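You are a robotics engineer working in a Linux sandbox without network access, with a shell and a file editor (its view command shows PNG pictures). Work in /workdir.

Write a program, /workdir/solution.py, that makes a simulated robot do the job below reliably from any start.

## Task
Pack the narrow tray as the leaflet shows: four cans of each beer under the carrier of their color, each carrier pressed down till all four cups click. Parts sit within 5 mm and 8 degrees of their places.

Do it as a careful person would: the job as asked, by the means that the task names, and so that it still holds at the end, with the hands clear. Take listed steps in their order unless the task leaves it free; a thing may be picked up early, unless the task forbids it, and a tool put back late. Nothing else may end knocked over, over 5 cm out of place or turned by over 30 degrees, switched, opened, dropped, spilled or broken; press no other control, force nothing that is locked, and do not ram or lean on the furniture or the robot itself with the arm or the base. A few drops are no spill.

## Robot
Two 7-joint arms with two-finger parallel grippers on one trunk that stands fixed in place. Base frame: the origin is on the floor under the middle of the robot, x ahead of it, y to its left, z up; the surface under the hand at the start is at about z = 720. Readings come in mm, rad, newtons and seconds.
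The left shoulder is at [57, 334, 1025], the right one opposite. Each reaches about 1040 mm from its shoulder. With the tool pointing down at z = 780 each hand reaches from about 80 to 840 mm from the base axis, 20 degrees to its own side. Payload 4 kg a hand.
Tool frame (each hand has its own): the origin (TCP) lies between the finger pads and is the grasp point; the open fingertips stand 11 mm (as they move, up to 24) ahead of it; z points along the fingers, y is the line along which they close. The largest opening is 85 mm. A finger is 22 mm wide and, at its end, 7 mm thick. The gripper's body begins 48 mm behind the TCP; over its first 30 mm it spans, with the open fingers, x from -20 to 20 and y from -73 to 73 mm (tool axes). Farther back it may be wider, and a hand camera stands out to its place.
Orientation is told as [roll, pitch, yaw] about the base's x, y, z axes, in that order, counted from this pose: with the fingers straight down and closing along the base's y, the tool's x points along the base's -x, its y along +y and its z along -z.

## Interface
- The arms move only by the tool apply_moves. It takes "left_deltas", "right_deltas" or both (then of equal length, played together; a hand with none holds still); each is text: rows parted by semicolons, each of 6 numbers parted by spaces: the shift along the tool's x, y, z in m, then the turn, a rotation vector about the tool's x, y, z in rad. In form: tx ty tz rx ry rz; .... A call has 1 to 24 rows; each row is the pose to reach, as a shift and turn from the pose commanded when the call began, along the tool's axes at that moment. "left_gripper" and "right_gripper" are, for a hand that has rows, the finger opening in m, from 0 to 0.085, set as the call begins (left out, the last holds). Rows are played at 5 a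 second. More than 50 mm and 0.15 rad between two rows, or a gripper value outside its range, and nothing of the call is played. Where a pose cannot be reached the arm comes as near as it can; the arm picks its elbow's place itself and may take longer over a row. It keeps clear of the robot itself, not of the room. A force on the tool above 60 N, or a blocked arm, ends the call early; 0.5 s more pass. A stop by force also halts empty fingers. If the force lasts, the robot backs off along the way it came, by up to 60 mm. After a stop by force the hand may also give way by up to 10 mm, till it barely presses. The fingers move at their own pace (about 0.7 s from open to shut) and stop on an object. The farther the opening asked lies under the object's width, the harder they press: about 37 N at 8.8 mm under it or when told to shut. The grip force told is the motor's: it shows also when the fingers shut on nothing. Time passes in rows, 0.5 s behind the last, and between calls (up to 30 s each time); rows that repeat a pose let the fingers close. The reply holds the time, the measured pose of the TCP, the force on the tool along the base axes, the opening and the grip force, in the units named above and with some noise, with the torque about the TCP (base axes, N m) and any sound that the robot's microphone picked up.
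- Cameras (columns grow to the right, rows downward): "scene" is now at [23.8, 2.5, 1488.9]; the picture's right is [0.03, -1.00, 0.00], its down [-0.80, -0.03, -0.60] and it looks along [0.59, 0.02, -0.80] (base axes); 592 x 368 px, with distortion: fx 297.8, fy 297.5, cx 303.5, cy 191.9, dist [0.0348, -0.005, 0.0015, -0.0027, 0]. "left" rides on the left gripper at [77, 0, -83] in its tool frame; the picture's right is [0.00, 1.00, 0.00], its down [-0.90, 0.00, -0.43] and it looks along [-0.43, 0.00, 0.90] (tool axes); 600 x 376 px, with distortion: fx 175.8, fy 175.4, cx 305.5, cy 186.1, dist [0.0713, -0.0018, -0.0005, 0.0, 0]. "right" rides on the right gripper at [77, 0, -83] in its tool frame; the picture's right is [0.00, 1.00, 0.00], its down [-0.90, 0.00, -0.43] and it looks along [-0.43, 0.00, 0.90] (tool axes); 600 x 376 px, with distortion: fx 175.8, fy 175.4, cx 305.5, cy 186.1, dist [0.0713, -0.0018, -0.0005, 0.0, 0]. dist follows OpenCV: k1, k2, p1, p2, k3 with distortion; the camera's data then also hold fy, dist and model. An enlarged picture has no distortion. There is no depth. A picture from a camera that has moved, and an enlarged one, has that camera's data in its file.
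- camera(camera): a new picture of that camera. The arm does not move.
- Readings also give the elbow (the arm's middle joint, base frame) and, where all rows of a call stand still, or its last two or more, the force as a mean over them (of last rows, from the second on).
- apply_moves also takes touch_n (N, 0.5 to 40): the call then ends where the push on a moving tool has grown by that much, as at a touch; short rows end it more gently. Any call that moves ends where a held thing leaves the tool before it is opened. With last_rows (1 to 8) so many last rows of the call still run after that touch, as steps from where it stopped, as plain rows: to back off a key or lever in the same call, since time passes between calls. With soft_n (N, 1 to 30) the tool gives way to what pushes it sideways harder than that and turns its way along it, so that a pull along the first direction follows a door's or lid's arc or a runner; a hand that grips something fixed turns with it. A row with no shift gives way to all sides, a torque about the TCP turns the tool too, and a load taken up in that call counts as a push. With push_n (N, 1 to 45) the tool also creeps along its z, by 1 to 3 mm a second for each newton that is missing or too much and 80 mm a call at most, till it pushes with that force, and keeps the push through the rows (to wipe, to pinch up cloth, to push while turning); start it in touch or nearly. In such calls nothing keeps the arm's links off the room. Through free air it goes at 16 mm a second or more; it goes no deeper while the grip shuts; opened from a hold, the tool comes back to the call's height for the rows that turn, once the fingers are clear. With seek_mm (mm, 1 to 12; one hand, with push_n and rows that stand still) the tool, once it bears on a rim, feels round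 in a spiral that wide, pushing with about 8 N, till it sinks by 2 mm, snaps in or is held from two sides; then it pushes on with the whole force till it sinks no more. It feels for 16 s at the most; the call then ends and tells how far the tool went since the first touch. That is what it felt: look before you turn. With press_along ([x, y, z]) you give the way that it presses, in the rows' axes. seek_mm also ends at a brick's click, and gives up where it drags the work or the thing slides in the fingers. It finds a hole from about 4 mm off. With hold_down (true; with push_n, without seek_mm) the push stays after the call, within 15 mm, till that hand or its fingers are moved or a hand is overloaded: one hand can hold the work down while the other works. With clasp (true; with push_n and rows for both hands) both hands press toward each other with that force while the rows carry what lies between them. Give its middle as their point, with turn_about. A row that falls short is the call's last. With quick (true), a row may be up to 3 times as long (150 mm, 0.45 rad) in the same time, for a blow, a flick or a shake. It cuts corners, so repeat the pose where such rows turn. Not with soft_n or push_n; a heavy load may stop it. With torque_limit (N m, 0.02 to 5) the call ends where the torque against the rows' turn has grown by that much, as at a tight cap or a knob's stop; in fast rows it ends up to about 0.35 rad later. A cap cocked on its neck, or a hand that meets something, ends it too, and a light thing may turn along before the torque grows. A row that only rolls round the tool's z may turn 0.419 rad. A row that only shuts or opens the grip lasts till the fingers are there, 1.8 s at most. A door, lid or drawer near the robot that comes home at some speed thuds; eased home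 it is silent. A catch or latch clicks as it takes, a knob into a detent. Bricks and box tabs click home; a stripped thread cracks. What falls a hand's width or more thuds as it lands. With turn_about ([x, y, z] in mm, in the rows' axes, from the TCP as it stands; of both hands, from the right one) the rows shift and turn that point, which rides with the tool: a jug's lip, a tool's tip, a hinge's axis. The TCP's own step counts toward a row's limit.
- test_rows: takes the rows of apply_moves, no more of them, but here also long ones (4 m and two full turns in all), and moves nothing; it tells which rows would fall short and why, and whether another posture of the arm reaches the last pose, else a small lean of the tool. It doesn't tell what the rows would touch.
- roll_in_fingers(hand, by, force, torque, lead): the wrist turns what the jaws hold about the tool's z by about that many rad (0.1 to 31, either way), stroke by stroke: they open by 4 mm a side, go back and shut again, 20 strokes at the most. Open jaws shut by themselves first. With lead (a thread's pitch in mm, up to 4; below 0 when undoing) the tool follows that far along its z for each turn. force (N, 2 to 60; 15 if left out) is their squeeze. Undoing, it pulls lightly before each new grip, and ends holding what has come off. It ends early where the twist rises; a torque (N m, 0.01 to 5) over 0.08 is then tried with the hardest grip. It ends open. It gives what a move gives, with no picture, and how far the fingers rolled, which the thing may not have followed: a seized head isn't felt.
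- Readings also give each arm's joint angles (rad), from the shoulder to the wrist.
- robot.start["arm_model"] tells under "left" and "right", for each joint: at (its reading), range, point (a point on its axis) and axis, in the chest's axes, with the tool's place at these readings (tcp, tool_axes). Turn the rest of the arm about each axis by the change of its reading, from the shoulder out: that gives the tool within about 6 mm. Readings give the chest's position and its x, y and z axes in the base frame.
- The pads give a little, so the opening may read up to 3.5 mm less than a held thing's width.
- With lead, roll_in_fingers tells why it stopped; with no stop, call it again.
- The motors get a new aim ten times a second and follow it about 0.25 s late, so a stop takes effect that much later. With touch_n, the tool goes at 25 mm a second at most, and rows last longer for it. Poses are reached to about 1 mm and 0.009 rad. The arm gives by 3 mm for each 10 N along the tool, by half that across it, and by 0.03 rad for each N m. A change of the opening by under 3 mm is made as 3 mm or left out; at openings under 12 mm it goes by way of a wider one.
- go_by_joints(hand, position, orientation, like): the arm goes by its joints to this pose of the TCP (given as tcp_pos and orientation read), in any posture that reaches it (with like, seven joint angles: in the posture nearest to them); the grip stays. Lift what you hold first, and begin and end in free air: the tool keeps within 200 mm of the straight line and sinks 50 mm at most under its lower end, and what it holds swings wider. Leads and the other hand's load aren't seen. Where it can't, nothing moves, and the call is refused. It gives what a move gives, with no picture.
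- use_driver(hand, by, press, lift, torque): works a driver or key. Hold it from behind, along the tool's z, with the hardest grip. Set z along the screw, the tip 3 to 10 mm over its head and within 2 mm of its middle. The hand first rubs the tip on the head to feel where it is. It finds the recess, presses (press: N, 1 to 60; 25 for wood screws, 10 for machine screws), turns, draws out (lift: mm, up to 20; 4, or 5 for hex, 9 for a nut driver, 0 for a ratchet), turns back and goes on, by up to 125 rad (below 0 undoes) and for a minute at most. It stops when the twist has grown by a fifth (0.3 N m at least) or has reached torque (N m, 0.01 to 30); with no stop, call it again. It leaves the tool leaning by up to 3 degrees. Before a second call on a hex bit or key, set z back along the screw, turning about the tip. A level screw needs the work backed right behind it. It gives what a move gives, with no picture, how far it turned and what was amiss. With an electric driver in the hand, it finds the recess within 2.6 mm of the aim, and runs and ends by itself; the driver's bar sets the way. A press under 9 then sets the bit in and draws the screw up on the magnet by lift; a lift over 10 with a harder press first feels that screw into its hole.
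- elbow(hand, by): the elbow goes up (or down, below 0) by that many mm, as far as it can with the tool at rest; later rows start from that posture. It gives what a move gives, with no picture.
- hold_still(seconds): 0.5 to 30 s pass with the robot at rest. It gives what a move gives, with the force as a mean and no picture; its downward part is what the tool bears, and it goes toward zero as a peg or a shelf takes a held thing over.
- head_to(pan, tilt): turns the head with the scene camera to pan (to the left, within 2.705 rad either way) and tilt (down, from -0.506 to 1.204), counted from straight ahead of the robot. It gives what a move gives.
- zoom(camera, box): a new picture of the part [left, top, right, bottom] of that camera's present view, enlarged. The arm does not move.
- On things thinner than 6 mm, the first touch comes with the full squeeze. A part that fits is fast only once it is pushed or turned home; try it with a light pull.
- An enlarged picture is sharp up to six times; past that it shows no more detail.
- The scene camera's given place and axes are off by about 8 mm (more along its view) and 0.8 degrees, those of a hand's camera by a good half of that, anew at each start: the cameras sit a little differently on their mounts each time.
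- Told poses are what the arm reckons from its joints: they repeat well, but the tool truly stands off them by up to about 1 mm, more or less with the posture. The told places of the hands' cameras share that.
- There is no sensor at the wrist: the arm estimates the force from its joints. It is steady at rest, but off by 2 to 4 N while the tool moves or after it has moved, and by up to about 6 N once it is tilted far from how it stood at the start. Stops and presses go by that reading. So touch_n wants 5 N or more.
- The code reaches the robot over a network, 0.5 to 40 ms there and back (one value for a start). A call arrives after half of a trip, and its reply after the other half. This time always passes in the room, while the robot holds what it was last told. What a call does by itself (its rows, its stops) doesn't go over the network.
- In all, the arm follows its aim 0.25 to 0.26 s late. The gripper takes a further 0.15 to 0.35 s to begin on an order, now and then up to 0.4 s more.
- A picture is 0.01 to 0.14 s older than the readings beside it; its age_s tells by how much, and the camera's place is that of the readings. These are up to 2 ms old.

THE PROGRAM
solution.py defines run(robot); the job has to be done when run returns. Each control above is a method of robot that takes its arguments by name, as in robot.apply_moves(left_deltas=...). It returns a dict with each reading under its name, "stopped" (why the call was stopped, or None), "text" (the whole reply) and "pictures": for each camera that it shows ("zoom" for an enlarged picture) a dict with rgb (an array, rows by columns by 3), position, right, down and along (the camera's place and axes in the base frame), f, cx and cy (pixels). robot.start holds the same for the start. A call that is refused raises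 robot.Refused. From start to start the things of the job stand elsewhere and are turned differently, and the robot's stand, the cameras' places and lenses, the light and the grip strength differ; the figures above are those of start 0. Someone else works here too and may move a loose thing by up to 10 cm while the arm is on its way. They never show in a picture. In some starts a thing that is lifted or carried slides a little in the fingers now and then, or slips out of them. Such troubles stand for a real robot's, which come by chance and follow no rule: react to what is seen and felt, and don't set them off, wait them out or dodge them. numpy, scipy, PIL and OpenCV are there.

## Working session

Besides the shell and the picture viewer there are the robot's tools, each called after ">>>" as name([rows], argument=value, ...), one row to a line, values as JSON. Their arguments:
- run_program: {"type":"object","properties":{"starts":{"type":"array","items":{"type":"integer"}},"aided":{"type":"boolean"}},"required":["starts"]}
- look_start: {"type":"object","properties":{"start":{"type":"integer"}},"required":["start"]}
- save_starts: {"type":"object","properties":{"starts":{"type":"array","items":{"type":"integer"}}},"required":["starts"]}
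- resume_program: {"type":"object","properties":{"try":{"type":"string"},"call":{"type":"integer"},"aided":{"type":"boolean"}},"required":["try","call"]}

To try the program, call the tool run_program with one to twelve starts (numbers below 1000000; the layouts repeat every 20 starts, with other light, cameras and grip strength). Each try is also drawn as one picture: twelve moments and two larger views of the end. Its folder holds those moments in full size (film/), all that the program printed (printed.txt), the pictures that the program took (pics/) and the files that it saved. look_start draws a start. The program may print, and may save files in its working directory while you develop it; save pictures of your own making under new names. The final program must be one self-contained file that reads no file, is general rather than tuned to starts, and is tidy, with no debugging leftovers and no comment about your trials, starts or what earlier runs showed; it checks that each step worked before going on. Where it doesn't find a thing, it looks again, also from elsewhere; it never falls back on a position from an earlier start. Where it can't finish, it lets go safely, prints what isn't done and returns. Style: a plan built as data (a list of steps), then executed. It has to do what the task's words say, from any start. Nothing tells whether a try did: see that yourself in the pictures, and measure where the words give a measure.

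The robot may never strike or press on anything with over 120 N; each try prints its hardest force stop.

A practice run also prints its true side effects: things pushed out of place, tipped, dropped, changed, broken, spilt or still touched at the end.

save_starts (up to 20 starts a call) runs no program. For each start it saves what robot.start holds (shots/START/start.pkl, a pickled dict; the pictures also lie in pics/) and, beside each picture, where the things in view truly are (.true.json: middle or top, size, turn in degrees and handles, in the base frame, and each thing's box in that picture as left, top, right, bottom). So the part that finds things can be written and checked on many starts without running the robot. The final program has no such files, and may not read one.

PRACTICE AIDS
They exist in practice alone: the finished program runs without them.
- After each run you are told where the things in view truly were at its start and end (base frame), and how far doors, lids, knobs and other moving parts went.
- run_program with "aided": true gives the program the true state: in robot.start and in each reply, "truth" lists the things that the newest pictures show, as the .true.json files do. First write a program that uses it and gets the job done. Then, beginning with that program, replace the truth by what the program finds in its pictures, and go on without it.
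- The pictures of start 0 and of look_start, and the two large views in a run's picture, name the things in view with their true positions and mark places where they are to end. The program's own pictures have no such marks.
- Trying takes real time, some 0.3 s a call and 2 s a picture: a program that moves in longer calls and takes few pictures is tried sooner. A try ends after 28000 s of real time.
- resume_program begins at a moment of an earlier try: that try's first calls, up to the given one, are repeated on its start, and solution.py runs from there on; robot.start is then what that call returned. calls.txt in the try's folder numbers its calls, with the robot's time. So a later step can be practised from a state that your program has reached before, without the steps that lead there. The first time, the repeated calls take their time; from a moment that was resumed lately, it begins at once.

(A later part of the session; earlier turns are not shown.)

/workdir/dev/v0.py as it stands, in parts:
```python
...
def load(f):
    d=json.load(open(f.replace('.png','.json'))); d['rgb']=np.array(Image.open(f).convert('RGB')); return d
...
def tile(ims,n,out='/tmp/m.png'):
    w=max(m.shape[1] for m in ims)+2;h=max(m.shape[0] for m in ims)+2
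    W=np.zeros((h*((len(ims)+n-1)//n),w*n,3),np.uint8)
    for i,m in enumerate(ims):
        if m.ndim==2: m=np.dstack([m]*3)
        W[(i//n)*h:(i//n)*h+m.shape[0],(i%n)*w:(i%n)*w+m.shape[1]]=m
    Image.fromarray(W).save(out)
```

View /tmp/m.png

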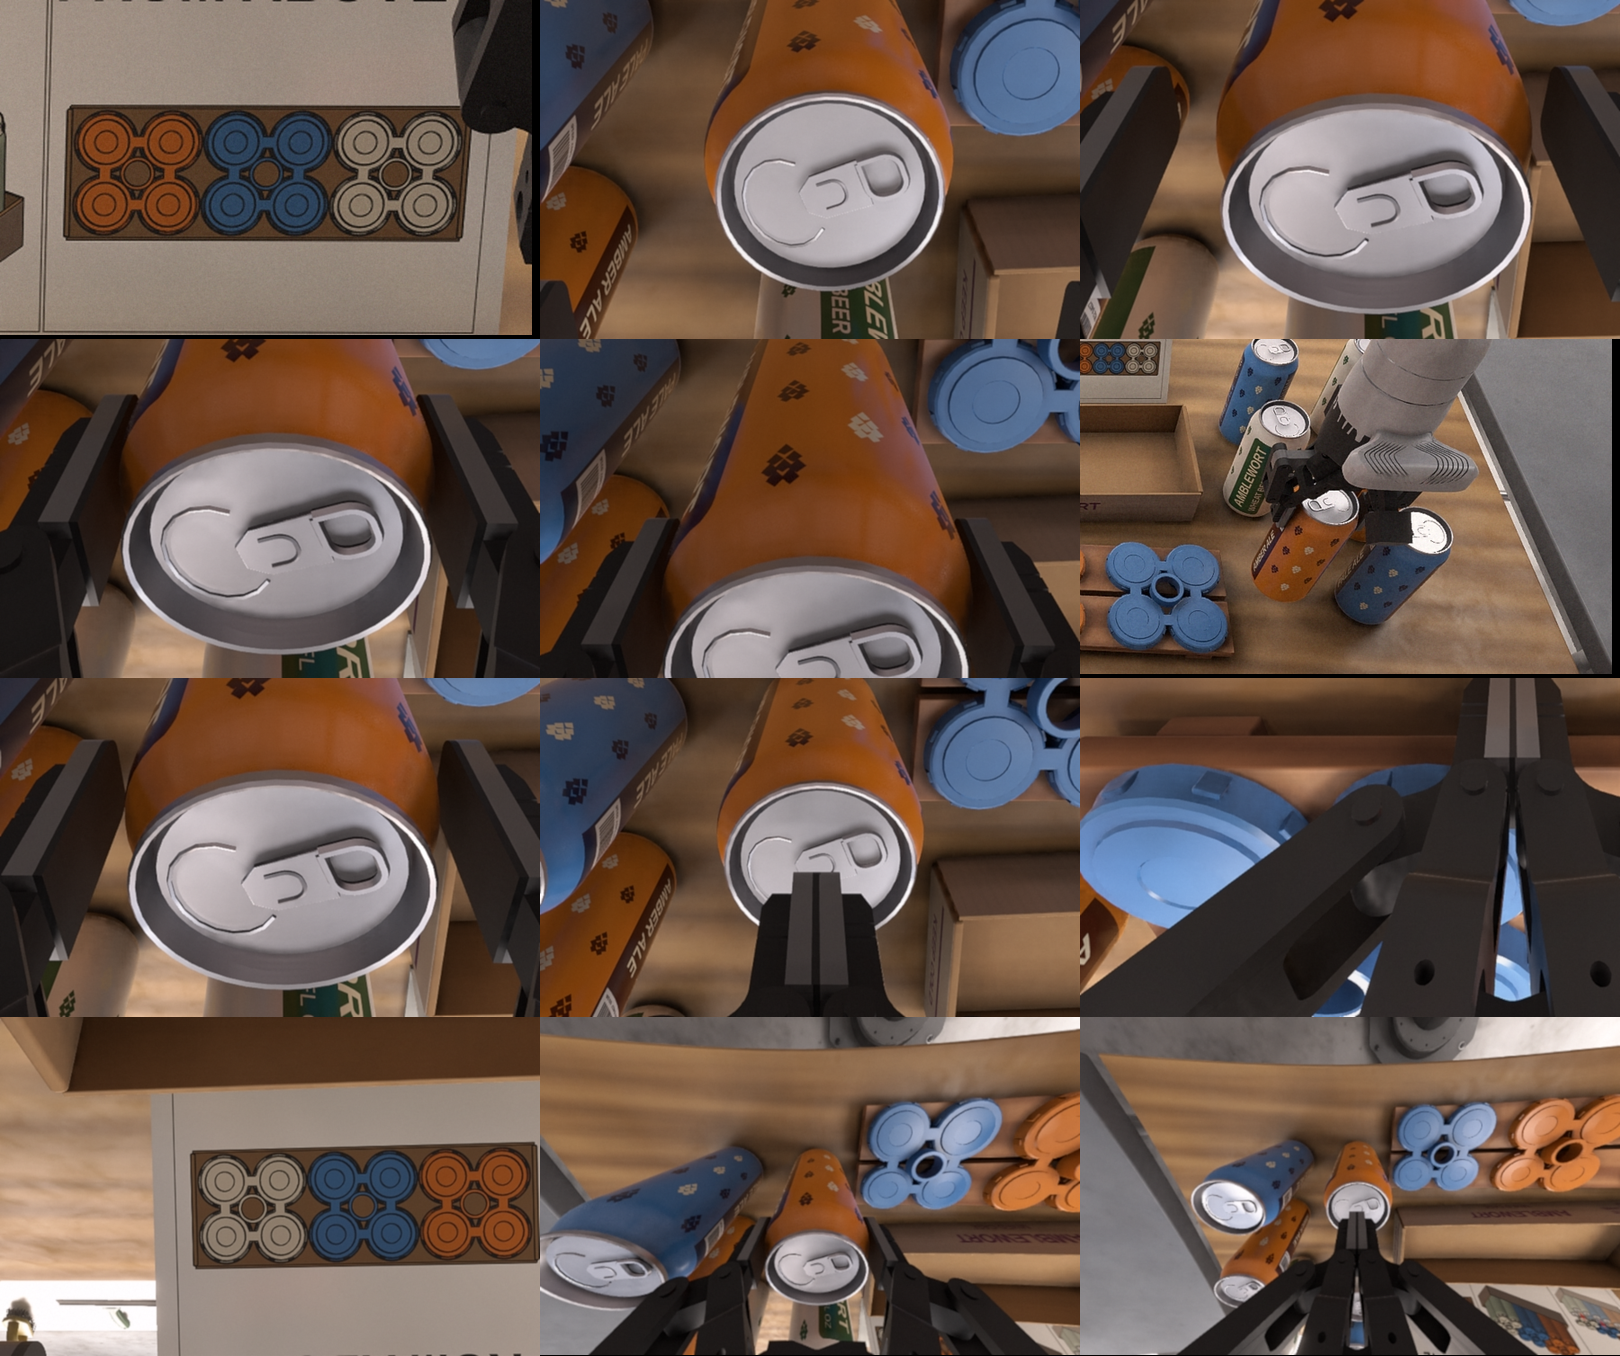

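```bash
cd /workdir/dev; cat > p0_head.py <<'E'
"""Pack a mixed case: twelve cans into the tray as the leaflet shows, then a carrier on each four.

Lengths are in mm and angles in rad, in the robot's base frame unless told otherwise.
"""
import math
from dataclasses import dataclass, field

import cv2
import numpy as np
from scipy import ndimage
from scipy.optimize import least_squares
from scipy.spatial.transform import Rotation

CAN_RADIUS, CAN_HEIGHT, RIM_RADIUS = 33.0, 157.0, 26.4
UP = np.array([0.0, 0.0, 1.0])


def unit(angle):
    return np.stack([np.cos(angle), np.sin(angle)], -1)


def lifted(xy, z):
    xy = np.asarray(xy, float)
    return np.concatenate([xy[..., :2], np.broadcast_to(z, xy.shape[:-1])[..., None]], -1)


def norm(v):
    return np.linalg.norm(v, axis=-1)

E
cat > p1_view.py <<'E'

# ---------------------------------------------------------------- pictures

class View:
    """A picture with its camera; `mount` is the camera's shift and turn from its told place."""

    def __init__(self, picture, mount=np.zeros(6)):
        self.rgb = np.asarray(picture["rgb"], np.float32)
        self.size = np.array(self.rgb.shape[1::-1])
        self.told_place = np.array(picture["position"], float)
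        self.told_axes = Rotation.from_matrix(
            np.array([picture["right"], picture["down"], picture["along"]], float).T).as_matrix()
        self.focal = np.array([picture["f"], picture.get("fy", picture["f"])], float)
        self.centre = np.array([picture["cx"], picture["cy"]], float)
        self.dist = np.array(picture.get("dist", np.zeros(5)), float)
        self.remount(mount)

    def remount(self, mount):
        self.place = self.told_place + self.told_axes @ mount[:3]
        self.axes = self.told_axes @ Rotation.from_rotvec(mount[3:]).as_matrix()

    def project(self, points):
        local = (np.asarray(points, float) - self.place) @ self.axes
        depth = np.maximum(local[..., 2], 1e-3)
        x, y = np.clip(local[..., 0] / depth, -3, 3), np.clip(local[..., 1] / depth, -3, 3)
        k1, k2, p1, p2, k3 = self.dist
        r = x * x + y * y
        gain = 1 + r * (k1 + r * (k2 + r * k3))
        bent = np.stack([x * gain + 2 * p1 * x * y + p2 * (r + 2 * x * x),
                         y * gain + p1 * (r + 2 * y * y) + 2 * p2 * x * y], -1)
        return np.where(r[..., None] < 6, bent * self.focal + self.centre, -1e4)

    def shows(self, points, border=2):
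        pixels = self.project(points)
        return np.all((pixels >= border) & (pixels <= self.size - 1 - border), -1)

    def colours(self, points):
        pixels = self.project(points).astype(np.float32)
        grid = pixels.reshape(-1, pixels.shape[-2], 2)
        found = cv2.remap(self.rgb, grid, None, cv2.INTER_CUBIC, borderMode=cv2.BORDER_REPLICATE)
        return np.clip(found, 0, 255).reshape(pixels.shape[:-1] + (3,))

    def grain(self, point):
        """The mm that one pixel covers at this point."""
        return ((point - self.place) @ self.axes[:, 2]) / self.focal[0]

    def at_height(self, point, z):
        """The point at height z that lies on the same line of sight."""
        return self.place + (point - self.place) * (z - self.place[2]) / (point[..., 2:] - self.place[2])


def level_grid(low, high, step, z):
    xs, ys = np.arange(low[0], high[0], step), np.arange(low[1], high[1], step)
    return lifted(np.stack(np.meshgrid(xs, ys, indexing="ij"), -1), z)


def peaks(score, spacing, least, most):
    found = np.argwhere((score == ndimage.maximum_filter(score, spacing)) & (score > least))
    return sorted(map(tuple, found), key=lambda at: -score[at])[:most]


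def crest(profiles):
    """For each row the place of its highest value, to a fraction of a sample, and that value."""
    rows = np.arange(len(profiles))
    at = np.clip(profiles.argmax(1), 1, profiles.shape[1] - 2)
    left, mid, right = profiles[rows, at - 1], profiles[rows, at], profiles[rows, at + 1]
    bend = np.minimum(left - 2 * mid + right, -1e-9)
    return at + np.clip(0.5 * (left - right) / bend, -1, 1), mid


def robust_solve(design, values, weights, scale):
    """Weighted least squares that drops outliers; gives the solution and the residuals."""
    trust = weights
    for width in (3.0, 2.0, 1.5, 1.0, 1.0, 1.0):
        root = np.sqrt(trust)
        solution = np.linalg.lstsq(design * root[:, None], values * root, rcond=None)[0]
        residuals = values - design @ solution
        trust = weights / (1 + (residuals / (width * scale)) ** 2) ** 2
    return solution, residuals


def circle_votes(image, valid, step, radii):
    """How well the edges round each pixel line up with circles of these radii (1 at best)."""
    smooth = cv2.GaussianBlur(np.log(image + 12), (0, 0), 0.8)
    down, across = cv2.Sobel(smooth, cv2.CV_32F, 0, 1), cv2.Sobel(smooth, cv2.CV_32F, 1, 0)
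    power = (down ** 2 + across ** 2).sum(-1) + 0.15
    stretch = (down ** 2 - across ** 2).sum(-1) / power * valid
    shear = (2 * down * across).sum(-1) / power * valid
    reach = int(radii[1] / step) + 1
    i, j = np.mgrid[-reach:reach + 1, -reach:reach + 1]
    ring = (np.hypot(i, j) * step >= radii[0]) & (np.hypot(i, j) * step <= radii[1])
    ring, twice = ring / ring.sum(), 2 * np.arctan2(j, i)
    return (cv2.filter2D(stretch, -1, ring * np.cos(twice), borderType=cv2.BORDER_CONSTANT)
            + cv2.filter2D(shear, -1, ring * np.sin(twice), borderType=cv2.BORDER_CONSTANT))


def colour_name(rgb):
    warmth = math.log((rgb[0] + 4) / (rgb[2] + 4))
    return "orange" if warmth > 0.85 else "blue" if warmth < -0.3 else "white"

E
cat > p2_lid.py <<'E'

# ---------------------------------------------------------------- cans

@dataclass
class Lid:
    centre: np.ndarray
    radius: float
    share: float
    colour: str
    rim: np.ndarray


def fit_lid(view, guess, search=4.0):
    """Fits the bright rim of a can's lid in the level plane through `guess`; None if there is none."""
    z, angles = guess[2], np.linspace(0, 2 * math.pi, 90, endpoint=False)
    ways, centre, radius = unit(angles), np.array(guess[:2], float), RIM_RADIUS
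    blur, step = max(0.55, 0.9 * view.grain(guess)), 0.2
    offsets = np.arange(-search - 6, search + 6.01, step)

    def ridges():
        points = lifted(centre + ways[:, None] * (radius + offsets)[None, :, None], z)
        light = np.log(view.colours(points).min(-1) + 25)
        ridge = -ndimage.gaussian_filter1d(light, blur / step, axis=1, order=2) * (blur / step) ** 2
        return np.tanh(np.maximum(ridge, 0) / 0.1) * view.shows(points), ridge

    soft = ndimage.gaussian_filter1d(ridges()[0], 0.4 / step, axis=1)
    shifts = np.arange(-search, search + 0.01, 0.5)
    trials = np.stack(np.meshgrid(shifts, shifts, np.arange(-1.5, 1.6, 0.5)), -1).reshape(-1, 3)
    design = np.c_[ways, np.ones(len(ways))]
    columns = np.clip(np.rint((trials @ design.T - offsets[0]) / step).astype(int), 0, len(offsets) - 1)
    best = trials[soft[np.arange(len(ways)), columns].sum(1).argmax()]
    centre, radius = centre + best[:2], radius + best[2]
    near = np.abs(offsets) < 1.0 + blur
    for _ in range(2):
        soft, ridge = ridges()
        at, strength = crest(ridge[:, near])
        misses = offsets[near][0] + at * step
        rim = lifted(centre + ways * (radius + misses)[:, None], z)
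        weights = np.clip(strength / 0.04, 0, 1) * view.shows(rim)
        if weights.sum() < 25:
            return None
        change, residuals = robust_solve(design, misses, weights, 0.6 * blur)
        centre, radius = centre + change[:2], radius + change[2]
    good = (np.abs(residuals) < 0.7 * blur) & (weights > 0.3)
    middle = lifted(centre, z)
    away = centre - view.place[:2]
    facing = ways @ away / max(norm(away), 1e-6)
    slope = norm(away) / (view.place[2] - z)
    panel = np.median(view.colours(lifted(centre + ways * 17.0, z - 4))[facing > 0], 0)
    groove = np.median(view.colours(lifted(centre + ways * (radius - 2.0), z))[facing > 0.3].mean(-1))
    grey = abs(math.log((panel[0] + 4) / (panel[2] + 4))) < 0.45
    if good.mean() < 0.5 or not grey or groove > 0.8 * panel.mean() or abs(radius - RIM_RADIUS) > 3:
        return None
    shoulder = view.colours(lifted(centre + ways * 30.5, z - 12))[facing < (-0.3 if slope > 0.15 else 0)]
    return Lid(middle, radius, good.mean(), colour_name(np.median(shoulder, 0)), rim[good])


def find_lids(view, low, high, z):
    """All lids of standing cans that the view shows within a box of the table."""
    step = 1.5
    grid = level_grid(low, high, step, z)
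    valid = view.shows(grid).astype(np.float32)
    votes = circle_votes(view.colours(grid), valid, step, (22.0, 28.0))
    lids = []
    for at in peaks(votes * valid, 15, 0.22, 40):
        lid = fit_lid(view, grid[at])
        if lid and all(norm(lid.centre - other.centre) > 40 for other in lids):
            lids.append(lid)
    return lids

E
cat > t1.py <<'E'
exec(open('p0_head.py').read()+open('p1_view.py').read()+open('p2_lid.py').read())
from v0 import load, tile
import glob,time
np.set_printoptions(precision=1,suppress=True,linewidth=200)
for f in sorted(glob.glob('../runs/004_start0/pics/*.png'))[3:]:
    v=View(load(f)); t=time.time()
    L=find_lids(v,(300,-560),(800,560),877)
    print(f[-13:],'%.2f'%(time.time()-t),' '.join('%s(%.1f %.1f r%.1f %.2f)'%(l.colour[0],*l.centre[:2],l.radius,l.share) for l in sorted(L,key=lambda l:round(l.centre[0]/130-.2)*2000+l.centre[1])))
E
python3 t1.py | head -32
```

```text
003_scene.png 0.51 b(410.9 -398.7 r27.2 0.77) o(411.7 -289.0 r24.9 0.70) b(398.3 306.6 r26.8 0.77) w(393.5 440.4 r25.9 0.64) o(520.6 -420.5 r27.6 0.97) w(553.1 -289.0 r26.7 0.74) b(577.6 431.2 r26.1 0.81) w(677.4 -427.4 r26.4 0.72) w(635.4 294.6 r26.0 0.73) o(741.2 367.8 r27.0 0.88)
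/004_zoom.png 0.43 b(397.4 304.4 r26.4 0.84) w(390.4 439.1 r26.4 0.79) o(528.7 278.9 r26.6 0.89) b(576.1 427.3 r26.8 0.83) w(633.4 292.3 r26.2 0.79) o(739.3 364.8 r26.6 0.80)
/005_zoom.png 0.40 
/006_zoom.png 0.41 b(409.1 -398.6 r26.8 0.83) o(413.4 -287.5 r26.9 0.83) o(517.9 -420.3 r27.1 0.92) w(550.4 -288.8 r26.6 0.88) w(674.0 -426.2 r26.8 0.96) b(662.3 -298.9 r26.8 0.84)
/007_zoom.png 0.35 
009_right.png 0.43 b(421.1 -384.7 r27.4 1.00) o(423.0 -273.1 r27.7 1.00) o(531.9 -404.4 r27.8 1.00) w(562.8 -270.7 r27.3 0.62) w(691.6 -407.4 r27.1 0.73) b(677.5 -278.8 r27.6 0.94)
/010_zoom.png 0.29 b(421.2 -384.5 r27.2 1.00) o(423.0 -272.8 r27.4 1.00) o(532.2 -404.4 r27.2 1.00) w(562.5 -270.7 r27.4 1.00)
012_right.png 0.41 b(420.6 -385.8 r27.7 1.00) o(422.4 -272.1 r28.0 0.97) o(533.1 -405.9 r27.8 0.93) w(564.5 -269.5 r27.7 0.76) w(695.2 -408.7 r27.2 0.86) b(681.7 -277.9 r27.8 0.93)
/013_zoom.png 0.21 b(420.8 -385.7 r27.7 0.94) o(422.5 -271.9 r28.0 0.81) o(533.5 -405.9 r27.6 1.00)
016_right.png 0.38 o(420.9 -279.0 r27.5 1.00) o(530.3 -411.7 r28.0 0.84) w(560.4 -277.0 r27.6 0.88) w(692.3 -415.6 r27.7 0.78) b(676.8 -285.2 r27.7 1.00)
/017_zoom.png 0.28 b(418.7 -391.6 r27.5 1.00) o(420.7 -279.4 r27.4 1.00) o(530.4 -412.3 r27.6 0.73) w(560.6 -277.5 r27.4 0.86) w(692.2 -416.2 r27.8 0.51) b(676.9 -285.6 r27.6 0.67)
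019_right.png 0.44 o(527.0 -411.0 r28.0 1.00) w(557.2 -276.1 r27.8 0.93)
/020_zoom.png 0.28 o(417.0 -278.7 r27.4 1.00) o(526.6 -411.8 r27.8 1.00) w(556.9 -276.2 r27.5 0.57)
023_right.png 0.44 b(422.3 -389.4 r27.6 0.99) o(424.3 -278.2 r27.6 1.00) w(562.8 -276.1 r28.1 0.70) w(693.7 -414.4 r27.1 0.72) b(679.0 -284.9 r27.6 0.91)
/024_zoom.png 0.32 b(422.5 -389.6 r27.3 1.00) o(424.4 -278.4 r27.2 1.00) o(531.0 -410.2 r25.2 0.56) w(563.7 -276.7 r27.3 0.94) b(679.4 -284.9 r27.4 0.97)
026_right.png 0.43 b(420.6 -385.3 r27.3 0.86) o(422.4 -274.2 r27.5 1.00) o(531.2 -404.9 r27.6 0.80) w(561.2 -272.1 r27.5 0.80) w(689.5 -407.7 r26.7 0.79) b(675.5 -280.1 r27.4 0.99)
/027_zoom.png 0.39 b(420.8 -385.3 r27.0 0.66) o(422.4 -274.0 r27.2 1.00) o(531.2 -404.8 r27.2 1.00) w(561.4 -272.1 r27.1 1.00) w(689.3 -407.2 r26.9 0.76)
029_right.png 0.46 w(562.7 -278.4 r26.6 0.77) o(530.0 305.8 r27.1 0.61) w(690.4 -411.0 r26.3 0.63) b(676.3 -285.3 r27.2 0.89)
/030_zoom.png 0.32 
033_right.png 0.45 o(530.9 298.4 r27.8 0.61) w(692.0 -413.5 r26.2 0.77) b(677.8 -288.5 r27.2 0.84)
/034_zoom.png 0.31 
036_right.png 0.46 
/037_zoom.png 0.19 
039_right.png 0.47 
/040_zoom.png 0.16 
042_right.png 0.43 o(425.9 -277.9 r27.5 0.81) w(564.7 -275.4 r27.0 0.84) o(534.7 304.9 r26.5 0.51)
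/043_zoom.png 0.30 
046_right.png 0.48 b(423.0 -381.3 r27.7 1.00) o(426.1 -267.8 r26.5 0.60) w(565.3 -266.5 r27.4 0.76) w(693.8 -404.3 r27.1 0.73) b(679.9 -278.3 r26.1 0.52)
/047_zoom.png 0.30 b(423.1 -381.6 r27.2 1.00) o(425.1 -269.8 r27.5 1.00) o(534.0 -401.6 r27.3 1.00) w(564.9 -267.1 r27.2 0.79)
/049_left.png 0.52 b(391.5 304.7 r27.3 0.99) w(384.0 441.6 r25.5 0.56) o(524.4 282.2 r27.9 0.99) b(571.0 434.4 r27.2 0.69) w(632.4 298.0 r27.0 0.61)
/050_zoom.png 0.34 b(391.6 304.6 r27.0 0.78) w(382.5 439.8 r26.9 0.57) o(524.7 281.8 r27.3 1.00) b(570.5 433.1 r27.2 0.87) w(629.7 295.5 r24.9 0.57)
/052_left.png 0.45 o(524.7 281.4 r27.9 0.94) w(633.7 296.4 r27.2 0.72)
```

```bash
cd /workdir/dev; cat > t2.py <<'E'
exec(open('p0_head.py').read()+open('p1_view.py').read()+open('p2_lid.py').read())
from v0 import load, tile
P='../runs/004_start0/pics/'
ims=[]
for f,c in [('010_zoom',(421.2,-384.5)),('010_zoom',(562.5,-270.7)),('024_zoom',(533.5,-411)),('017_zoom',(692.2,-416.2)),('020_zoom',(556.9,-276.2)),('027_zoom',(420.8,-385.3)),('050_zoom',(382.5,439.8)),('050_zoom',(632,297)),('004_zoom',(390.4,439.1)),('004_zoom',(633.4,292.3)),('../../005_start0/pics/005_zoom',(423,-276)),('../../005_start0/pics/012_zoom',(426,-275))]:
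    v=View(load(P+f+'.png')); g=level_grid(np.array(c)-38,np.array(c)+38,0.2,877)
    im=v.colours(g).astype(np.uint8).copy()
    l=fit_lid(v,np.r_[c,877.])
    if l:
        for p in l.rim: cv2.circle(im,(int((p[1]-c[1]+38)/.2),int((p[0]-c[0]+38)/.2)),1,(255,0,0),-1)
    ims.append(im[::-1,::-1])
tile(ims,4)
E
python3 t2.py
```

```text
(no output)
```

View /tmp/m.png

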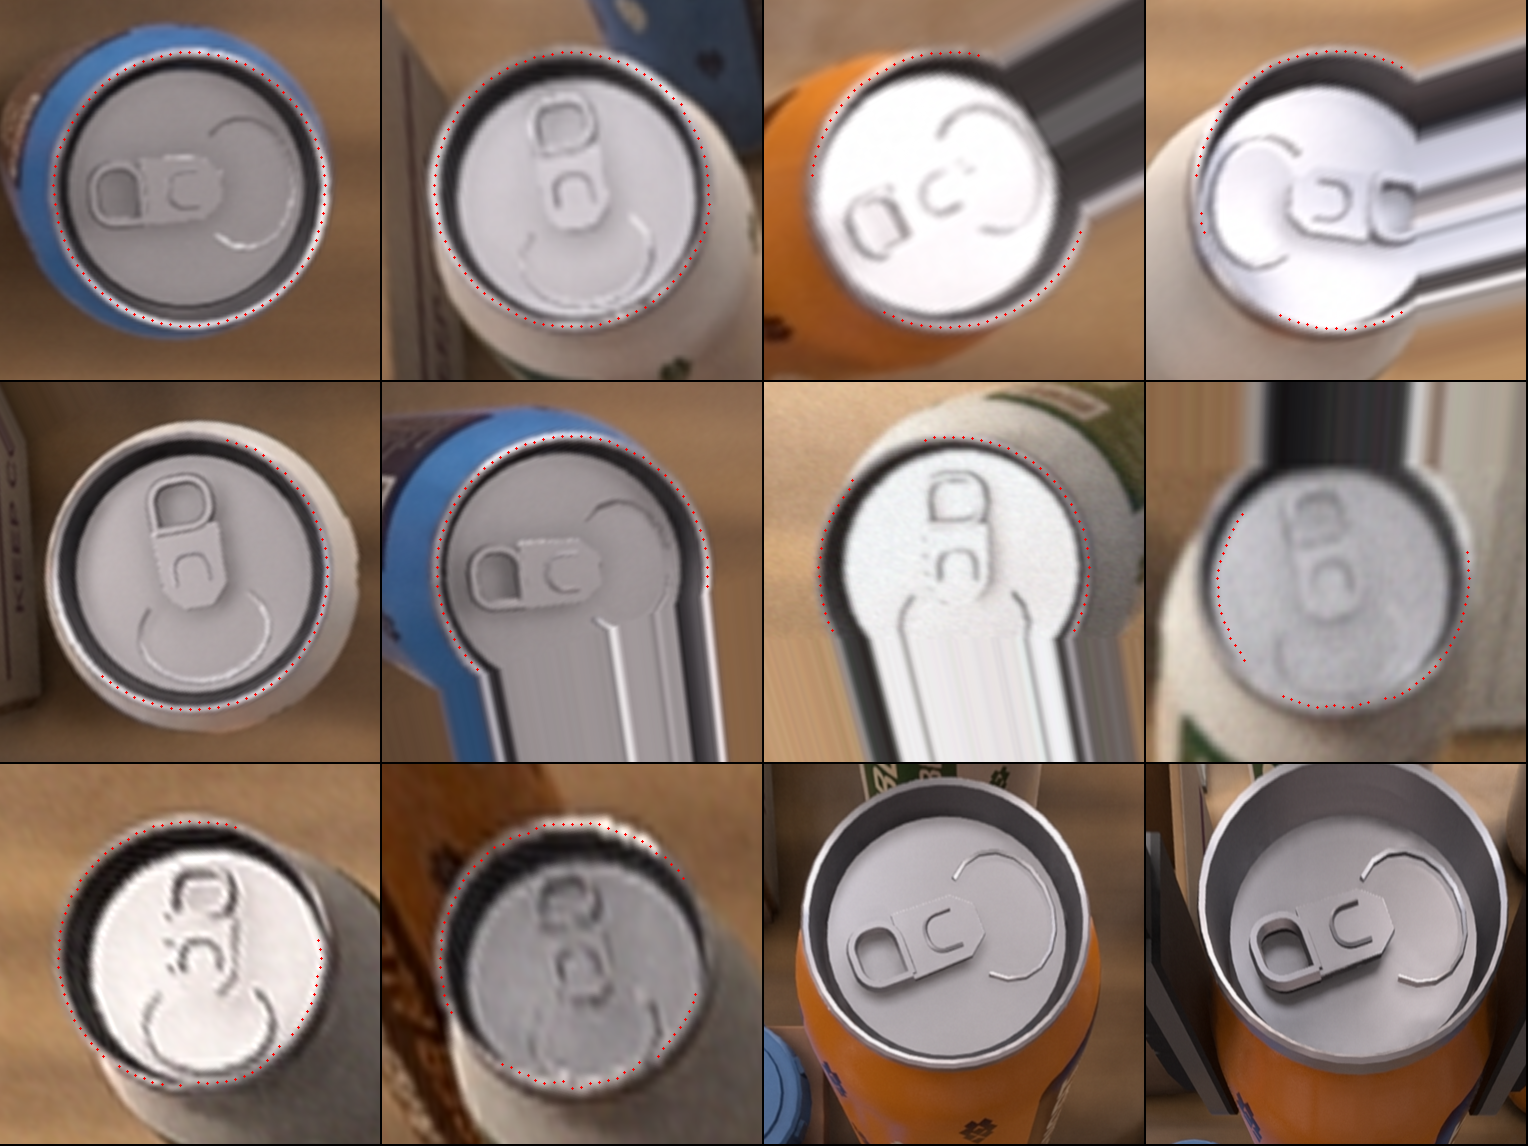

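```bash
cd /workdir/dev; sed -i 's/CAN_RADIUS, CAN_HEIGHT, RIM_RADIUS = 33.0, 157.0, 26.4/CAN_RADIUS, CAN_HEIGHT = 33.0, 157.0\nRIM_RADIUS, PANEL_RADIUS, PANEL_DEPTH = 25.6, 23.0, 6.0/' p0_head.py
cat >> p1_view.py <<'E'

def trial_grid(*axes):
    """All combinations of the (reach, step) ranges, one row each."""
    ranges = [np.arange(-int(reach / step), int(reach / step) + 1) * step for reach, step in axes]
    return np.stack(np.meshgrid(*ranges), -1).reshape(-1, len(axes))


@dataclass
class Edges:
    """Points on a model's level edges. Along `normals` it gets brighter (sign 1), darker (-1) or
    just changes (0); `design` tells how far each point moves that way with each parameter."""
    points: np.ndarray
    normals: np.ndarray
    signs: np.ndarray
    design: np.ndarray
    visible: np.ndarray


def match_edges(view, edges, trials, blur, contrast):
    """The change of parameters that lays the edges on the picture's, and which of them are there."""
    points, normals, signs, design = (part[edges.visible] for part in
                                      (edges.points, edges.normals, edges.signs, edges.design))
    found = np.zeros(len(edges.points), bool)
    if len(points) < 20:
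        return np.zeros(design.shape[1]), found
    expected, step = trials @ design.T, blur / 3
    count = int((np.abs(expected).max() + 5 * blur) / step)
    offsets = np.arange(-count, count + 1) * step
    samples = points[:, None] + lifted(normals, 0.0)[:, None] * offsets[None, :, None]
    colours = view.colours(samples)
    slope = ndimage.gaussian_filter1d(colours, 3, axis=1, order=1) * 3
    response = np.where(signs[:, None] == 0, np.sqrt((slope ** 2).mean(-1)), slope.mean(-1) * signs[:, None])
    level = ndimage.gaussian_filter1d(colours.mean(-1), 6, axis=1) + 12
    inside = view.shows(samples, 4)
    vote = np.tanh(response / level / (2 * contrast)) * inside
    rows = np.arange(len(points))
    columns = np.rint(expected / step).astype(int) + count
    change = trials[vote[rows, columns].sum(1).argmax()]
    for _ in range(2):
        middle = np.clip(np.rint(design @ change / step).astype(int) + count, 5, 2 * count - 5)
        at, strength = crest(response[rows[:, None], middle[:, None] + np.arange(-5, 6)])
        weights = np.clip(strength / level[rows, middle] / (2 * contrast), 0, 1)
        weights *= inside[rows, middle] & (np.abs(at - 5) < 4.5)
        misses = (middle + at - 5 - count) * step - design @ change
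        more, residuals = robust_solve(np.r_[design, 0.3 * np.eye(len(change))], np.r_[misses, 0 * change],
                                       np.r_[weights, np.ones(len(change))], 0.8 * blur)
        change = change + more
    found[edges.visible] = (np.abs(residuals[:len(points)]) < 0.8 * blur) & (weights > 0.5)
    return change, found

E
cat > p2_lid.py <<'E'

# ---------------------------------------------------------------- cans

@dataclass
class Lid:
    centre: np.ndarray
    scale: float
    share: float
    colour: str


def fit_lid(view, guess, search=4.0):
    """Fits the dark band between a lid's rim and its sunken panel; None if no lid is near `guess`.
    The lid is taken to lie at the guess's height: `scale` is over 1 if it is nearer than that."""
    centre, scale, spread = np.array(guess, float), 1.0, 0.0
    ways = np.tile(unit(np.linspace(0, 2 * math.pi, 60, endpoint=False)), (2, 1))
    signs = np.repeat([1.0, -1.0], 60)
    radii = np.where(signs > 0, RIM_RADIUS, PANEL_RADIUS)
    blur = max(0.45, 0.9 * view.grain(centre))
    design = np.c_[ways, radii / RIM_RADIUS, signs]
    for trials in (trial_grid((search, 0.7), (search, 0.7), (2.1, 0.7), (0, 1)), np.zeros((1, 4))):
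        points = lifted(centre[:2] + ways * (radii * scale + signs * spread)[:, None],
                        centre[2] - PANEL_DEPTH * scale * (signs < 0))
        away = (centre[:2] - view.place[:2]) / max(view.place[2] - centre[2], 1.0)
        band = RIM_RADIUS - PANEL_RADIUS + PANEL_DEPTH * ways @ away
        wanted = band > max(0.6, blur)
        edges = Edges(points, ways, signs, design, wanted & view.shows(points, 4))
        change, found = match_edges(view, edges, trials, blur, 0.03)
        centre[:2] += change[:2]
        scale, spread = scale + change[2] / RIM_RADIUS, spread + change[3]
    share = found.sum() / wanted.sum()
    if share < 0.6 or abs(scale - 1) > 0.12 or abs(spread) > 1.5 * blur:
        return None
    wide = wanted & (band >= np.median(band))
    panel = np.median(view.colours(lifted(centre[:2] + ways[wide] * 18.5 * scale, centre[2] - PANEL_DEPTH)), 0)
    groove = np.median(view.colours(lifted(centre[:2] + ways[wide] * 24.3 * scale, centre[2] - 3)))
    if abs(math.log((panel[0] + 4) / (panel[2] + 4))) > 0.45 or groove > 0.8 * panel.mean():
        return None
    facing = ways[ways @ away <= np.percentile(ways @ away, 35)]
    shoulder = view.colours(lifted(centre[:2] + facing * 30.5 * scale, centre[2] - 12))
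    return Lid(centre, scale, share, colour_name(np.median(shoulder, 0)))


def find_lids(view, low, high, z):
    """All lids of standing cans that the view shows within a box of the table."""
    step = 1.5
    grid = level_grid(low, high, step, z)
    valid = view.shows(grid).astype(np.float32)
    votes = circle_votes(view.colours(grid), valid, step, (22.0, 28.0))
    lids = []
    for at in peaks(votes * valid, 15, 0.22, 40):
        lid = fit_lid(view, grid[at], 6.0)
        if lid and all(norm(lid.centre - other.centre) > 40 for other in lids):
            lids.append(lid)
    return lids

E
cat > t3.py <<'E'
exec(open('p0_head.py').read()+open('p1_view.py').read()+open('p2_lid.py').read())
from v0 import load, tile
import glob,time,pickle
np.set_printoptions(precision=3,suppress=True,linewidth=200)
fs=sorted(glob.glob('../runs/004_start0/pics/*.png'))[8:]
out={}
for name,group in (('right',fs[:24]),('left',fs[24:])):
  for kind in ('zoom',name):
    views=[View(load(f)) for f in group if kind in f]
    mount=np.zeros(6); z=877.
    for it in range(2):
        obs=[];P=[]
        for v in views:
            v.remount(mount)
            for l in find_lids(v,(300,-560),(800,560),z):
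                if l.share<0.8: continue
                k=[i for i,p in enumerate(P) if norm(p-l.centre[:2])<30]
                if not k: P.append(l.centre[:2]); k=[len(P)-1]
                obs.append((v,k[0],(l.centre-v.place)@v.axes,l))
        def res(x):
            r=[]
            for v in views: v.remount(x[:6])
            for v,k,ray,l in obs:
                r+=list(v.at_height(v.place+v.axes@ray,x[6])[:2]-x[7+2*k:9+2*k])
            return np.r_[r,x[:3]/20,x[3:6]/0.03,(x[6]-877)*3]
        s=least_squares(res,np.r_[mount,z,np.ravel(P)],loss='soft_l1',f_scale=0.5)
        mount=s.x[:6]; z=s.x[6]; r=res(s.x)[:-7]
    print(name,kind,len(obs),'mount',mount[:3],np.degrees(mount[3:]),'z',z,'rms',r.std(),'max',abs(r).max(),'scale',np.mean([o[3].scale for o in obs]),np.std([o[3].scale for o in obs]))
    print(np.round(s.x[7:].reshape(-1,2),1).tolist())
    if kind=='zoom': print(np.round(r.reshape(-1,2),1).tolist()); out[name]=mount
pickle.dump(out,open('mount0.pkl','wb'))
E
python3 t3.py
```

```text
right zoom 19 mount [ 0.287 -4.709  7.685] [ 0.172 -0.646  0.124] z 877.0020828119264 rms 0.15622419951915376 max 0.42329968552348873 scale 1.0009641541882313 0.006629715066733221
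[[527.4, -405.0], [422.5, -276.5], [419.9, -384.9], [557.2, -275.5], [668.4, -283.9]]
[[0.1, -0.2], [-0.0, -0.4], [-0.0, -0.2], [0.4, -0.2], [-0.1, 0.1], [-0.1, 0.0], [0.1, -0.1], [0.0, -0.1], [-0.1, 0.0], [-0.0, 0.2], [0.1, 0.1], [0.0, -0.0], [-0.0, 0.2], [0.1, -0.1], [-0.2, 0.1], [-0.3, 0.1], [0.1, 0.2], [-0.2, 0.1], [0.1, 0.2]]
right right 38 mount [ 0.858 -4.468  7.522] [ 0.149 -0.696  0.018] z 877.0017826952518 rms 0.32400800808248104 max 1.3131508413255801 scale 0.9935577925272746 0.0165513021339641
[[527.8, -404.9], [422.6, -276.4], [420.1, -384.9], [668.0, -283.7], [681.5, -408.0], [557.4, -275.1]]
left zoom 9 mount [-2.16   2.274  8.785] [ 0.358  0.208 -0.096] z 877.0014796378372 rms 0.07989309772207102 max 0.20783771035837617 scale 1.0003482788976996 0.005682327572248224
[[527.3, 282.0], [397.0, 303.8], [387.6, 436.5]]
[[0.0, -0.1], [0.0, -0.0], [-0.2, -0.1], [-0.1, -0.0], [0.1, 0.1], [0.0, 0.0], [0.1, 0.0], [0.0, 0.0], [-0.1, 0.1]]
left left 26 mount [-1.896  2.084  9.222] [ 0.237  0.245 -0.132] z 877.0016744501839 rms 0.26020288540411707 max 0.6645173238190409 scale 0.9932215361163521 0.020155146738254914
[[571.6, 430.5], [397.5, 304.1], [733.4, 373.1], [527.3, 282.4], [630.6, 298.2], [387.5, 436.7]]
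```

```bash
cd /workdir/dev; cat > base.py <<'E'
import glob,os
_d=os.path.dirname(os.path.abspath('base.py'))
for _f in sorted(glob.glob('/workdir/dev/p[0-9]_*.py')): exec(compile(open(_f).read(),_f,'exec'))
from v0 import load, tile
import time,pickle,json
np.set_printoptions(precision=2,suppress=True,linewidth=200)
def top(v,low,high,step,z): return np.ascontiguousarray(v.colours(level_grid(low,high,step,z)).astype(np.uint8)[::-1,::-1])
def tri(views,pix):
    A=np.zeros((3,3));b=np.zeros(3)
    for v,p in zip(views,pix):
        q=cv2.undistortPoints(np.array([[p]],float),np.array([[v.focal[0],0,v.centre[0]],[0,v.focal[1],v.centre[1]],[0,0,1]]),v.dist).ravel()
        d=v.axes@np.r_[q,1]; d/=norm(d); M=np.eye(3)-np.outer(d,d); A+=M; b+=M@v.place
    return np.linalg.solve(A,b)
E
cat > t4.py <<'E'
exec(open('base.py').read())
M=pickle.load(open('mount0.pkl','rb')); P='../runs/004_start0/pics/'
# plane sweep for the rim height
vs=[View(load(P+n+'.png'),M['right']) for n in ['030_zoom','034_zoom','037_zoom','027_zoom','043_zoom','010_zoom']]
ims=[]
for z in (784,):
  for v in vs: ims.append(top(v,(485,-235),(665,-115),0.25,z))
tile(ims,3)
# leaflet via SIFT triangulation
names=['029_right','033_right','036_right','026_right','023_right','039_right']
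V=[View(load(P+n+'.png'),M['right']) for n in names]
sift=cv2.SIFT_create(contrastThreshold=0.01); K=[sift.detectAndCompute(cv2.resize(v.rgb.astype(np.uint8),None,fx=2,fy=2,interpolation=cv2.INTER_CUBIC),None) for v in V]
pts=[]
for i in range(len(V)):
  for j in range(i):
    for a,b in cv2.BFMatcher().knnMatch(K[i][1],K[j][1],2):
        if a.distance<0.75*b.distance:
            pi=np.array(K[i][0][a.queryIdx].pt)/2-.25;pj=np.array(K[j][0][a.trainIdx].pt)/2-.25
            X=tri([V[i],V[j]],[pi,pj])
            if norm(V[i].project(X)-pi)<0.4 and 660<X[0]<950 and abs(X[1])<230 and X[2]>725: pts.append(X)
pts=np.array(pts); s,r=robust_solve(np.c_[pts[:,1],pts[:,2]-720,np.ones(len(pts))],pts[:,0],np.ones(len(pts)),3); print(len(pts),s,np.median(abs(r)),pts[abs(r)<5].min(0),pts[abs(r)<5].max(0))
E
python3 t4.py
```

```text
437 [ -0.04   0.58 700.44] 1.3297511255094605 [ 705.91 -156.97  734.81] [818.95 134.46 915.02]
```

View /tmp/m.png

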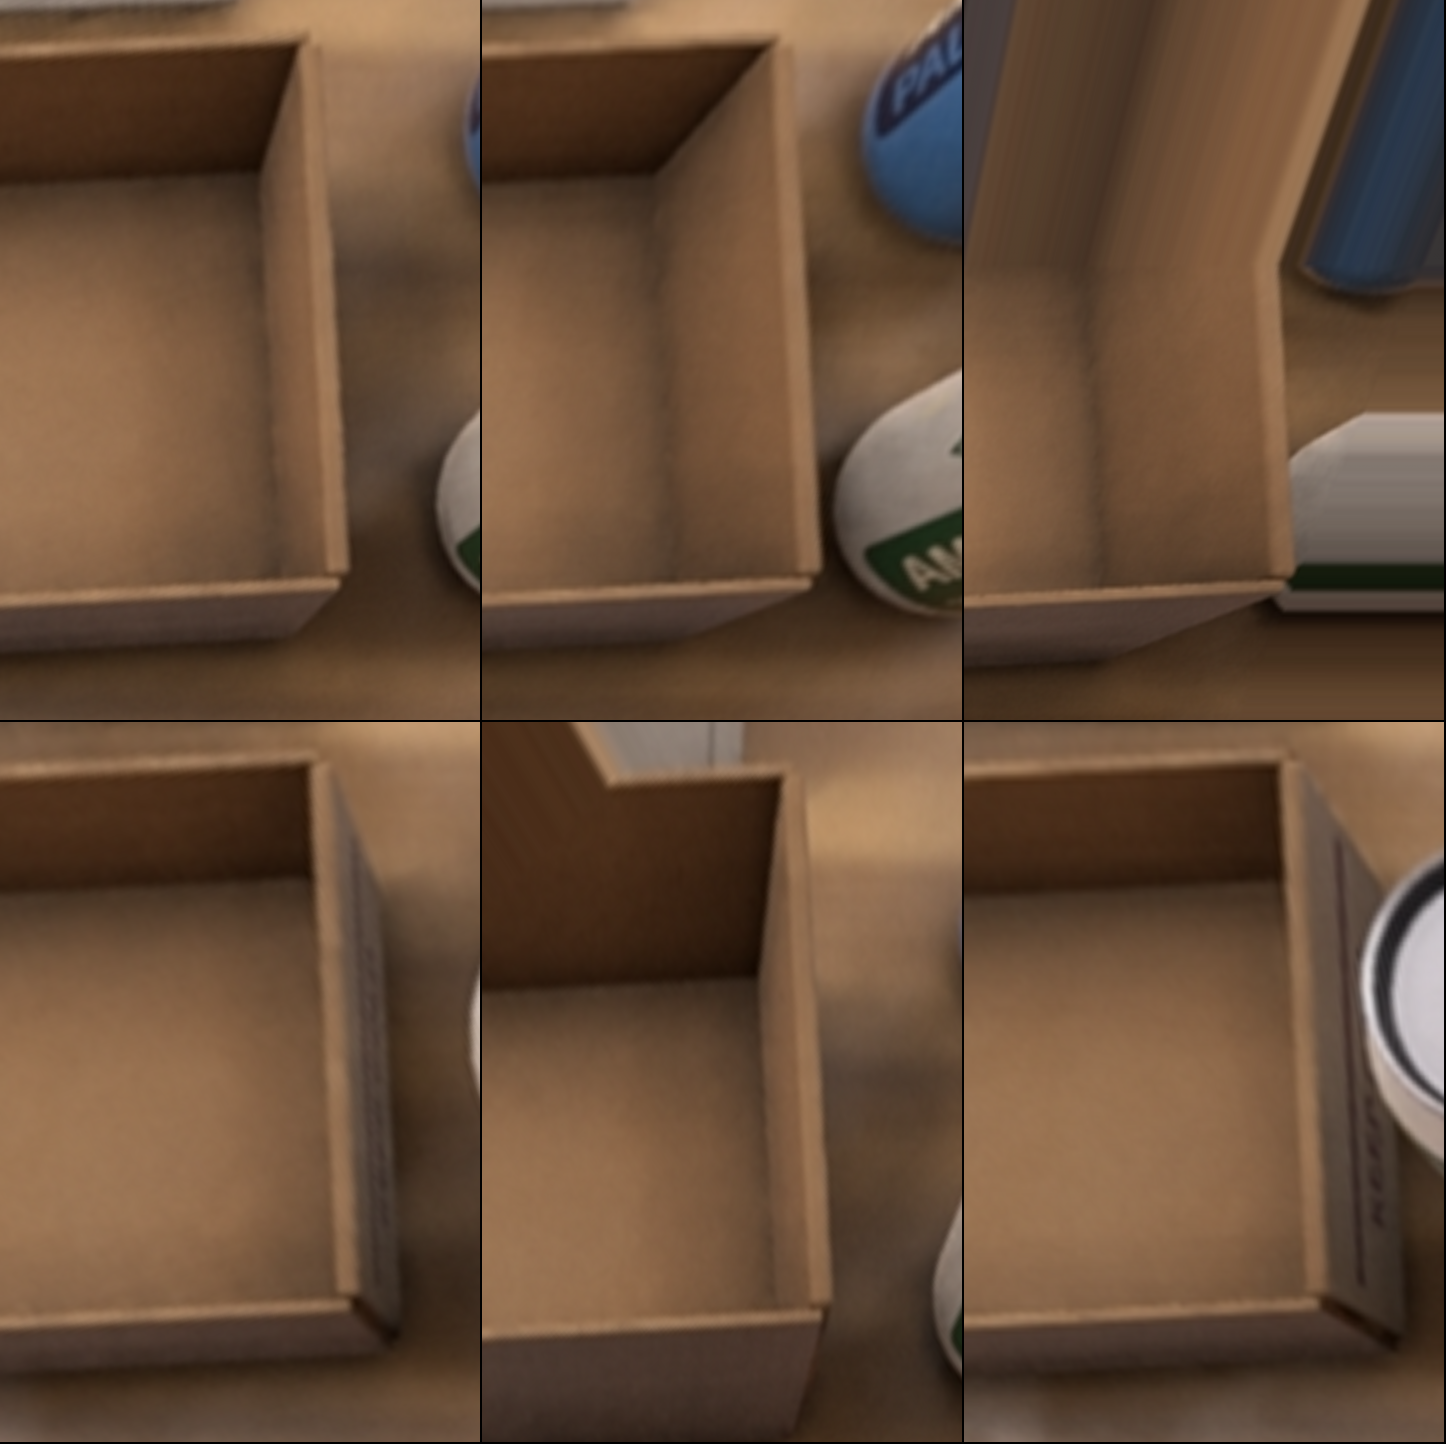

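```bash
cd /workdir/dev; cat > t5.py <<'E'
exec(open('base.py').read())
M=pickle.load(open('mount0.pkl','rb')); P='../runs/004_start0/pics/'
vs=[(n,View(load(P+n+'.png'),M['right'])) for n in ['030_zoom','034_zoom','037_zoom','027_zoom','043_zoom','010_zoom','047_zoom']]+[(n,View(load(P+n+'.png'),M['left'])) for n in ['070_zoom','074_zoom','077_zoom','067_zoom','083_zoom','050_zoom']]
c=np.array([575.,-3]); yaw=math.radians(-2.3); ex=unit(yaw); ey=unit(yaw+math.pi/2)
import matplotlib; matplotlib.use('Agg'); import matplotlib.pyplot as plt
fig,ax=plt.subplots(4,2,figsize=(15,14))
for j,z in enumerate((781,784)):
 for i,(n_,half,t,tr) in enumerate(((ex,69,ey,(-150,-50)),(-ex,69,ey,(-150,-50)),(ey,206,ex,(-50,20)),(-ey,206,ex,(-50,20)))):
  for n,v in vs:
    o=np.arange(-10,12,0.1); s=np.linspace(*tr,30)
    pts=lifted(c+n_*(half+o)[None,:,None]+t*s[:,None,None],z)
    if v.shows(pts).all():
        ax[i,j].plot(half+o,v.colours(pts).mean((0,2)),label=n)
  ax[i,j].legend(fontsize=7); ax[i,j].grid(); ax[i,j].set_title('z %d side %d'%(z,i))
plt.tight_layout(); plt.savefig('/tmp/m.png',dpi=90)
E
python3 t5.py
```

```text
Traceback (most recent call last):
  File "/workdir/dev/t5.py", line 5, in <module>
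    import matplotlib; matplotlib.use('Agg'); import matplotlib.pyplot as plt
    ^^^^^^^^^^^^^^^^^
ModuleNotFoundError: No module named 'matplotlib'
```

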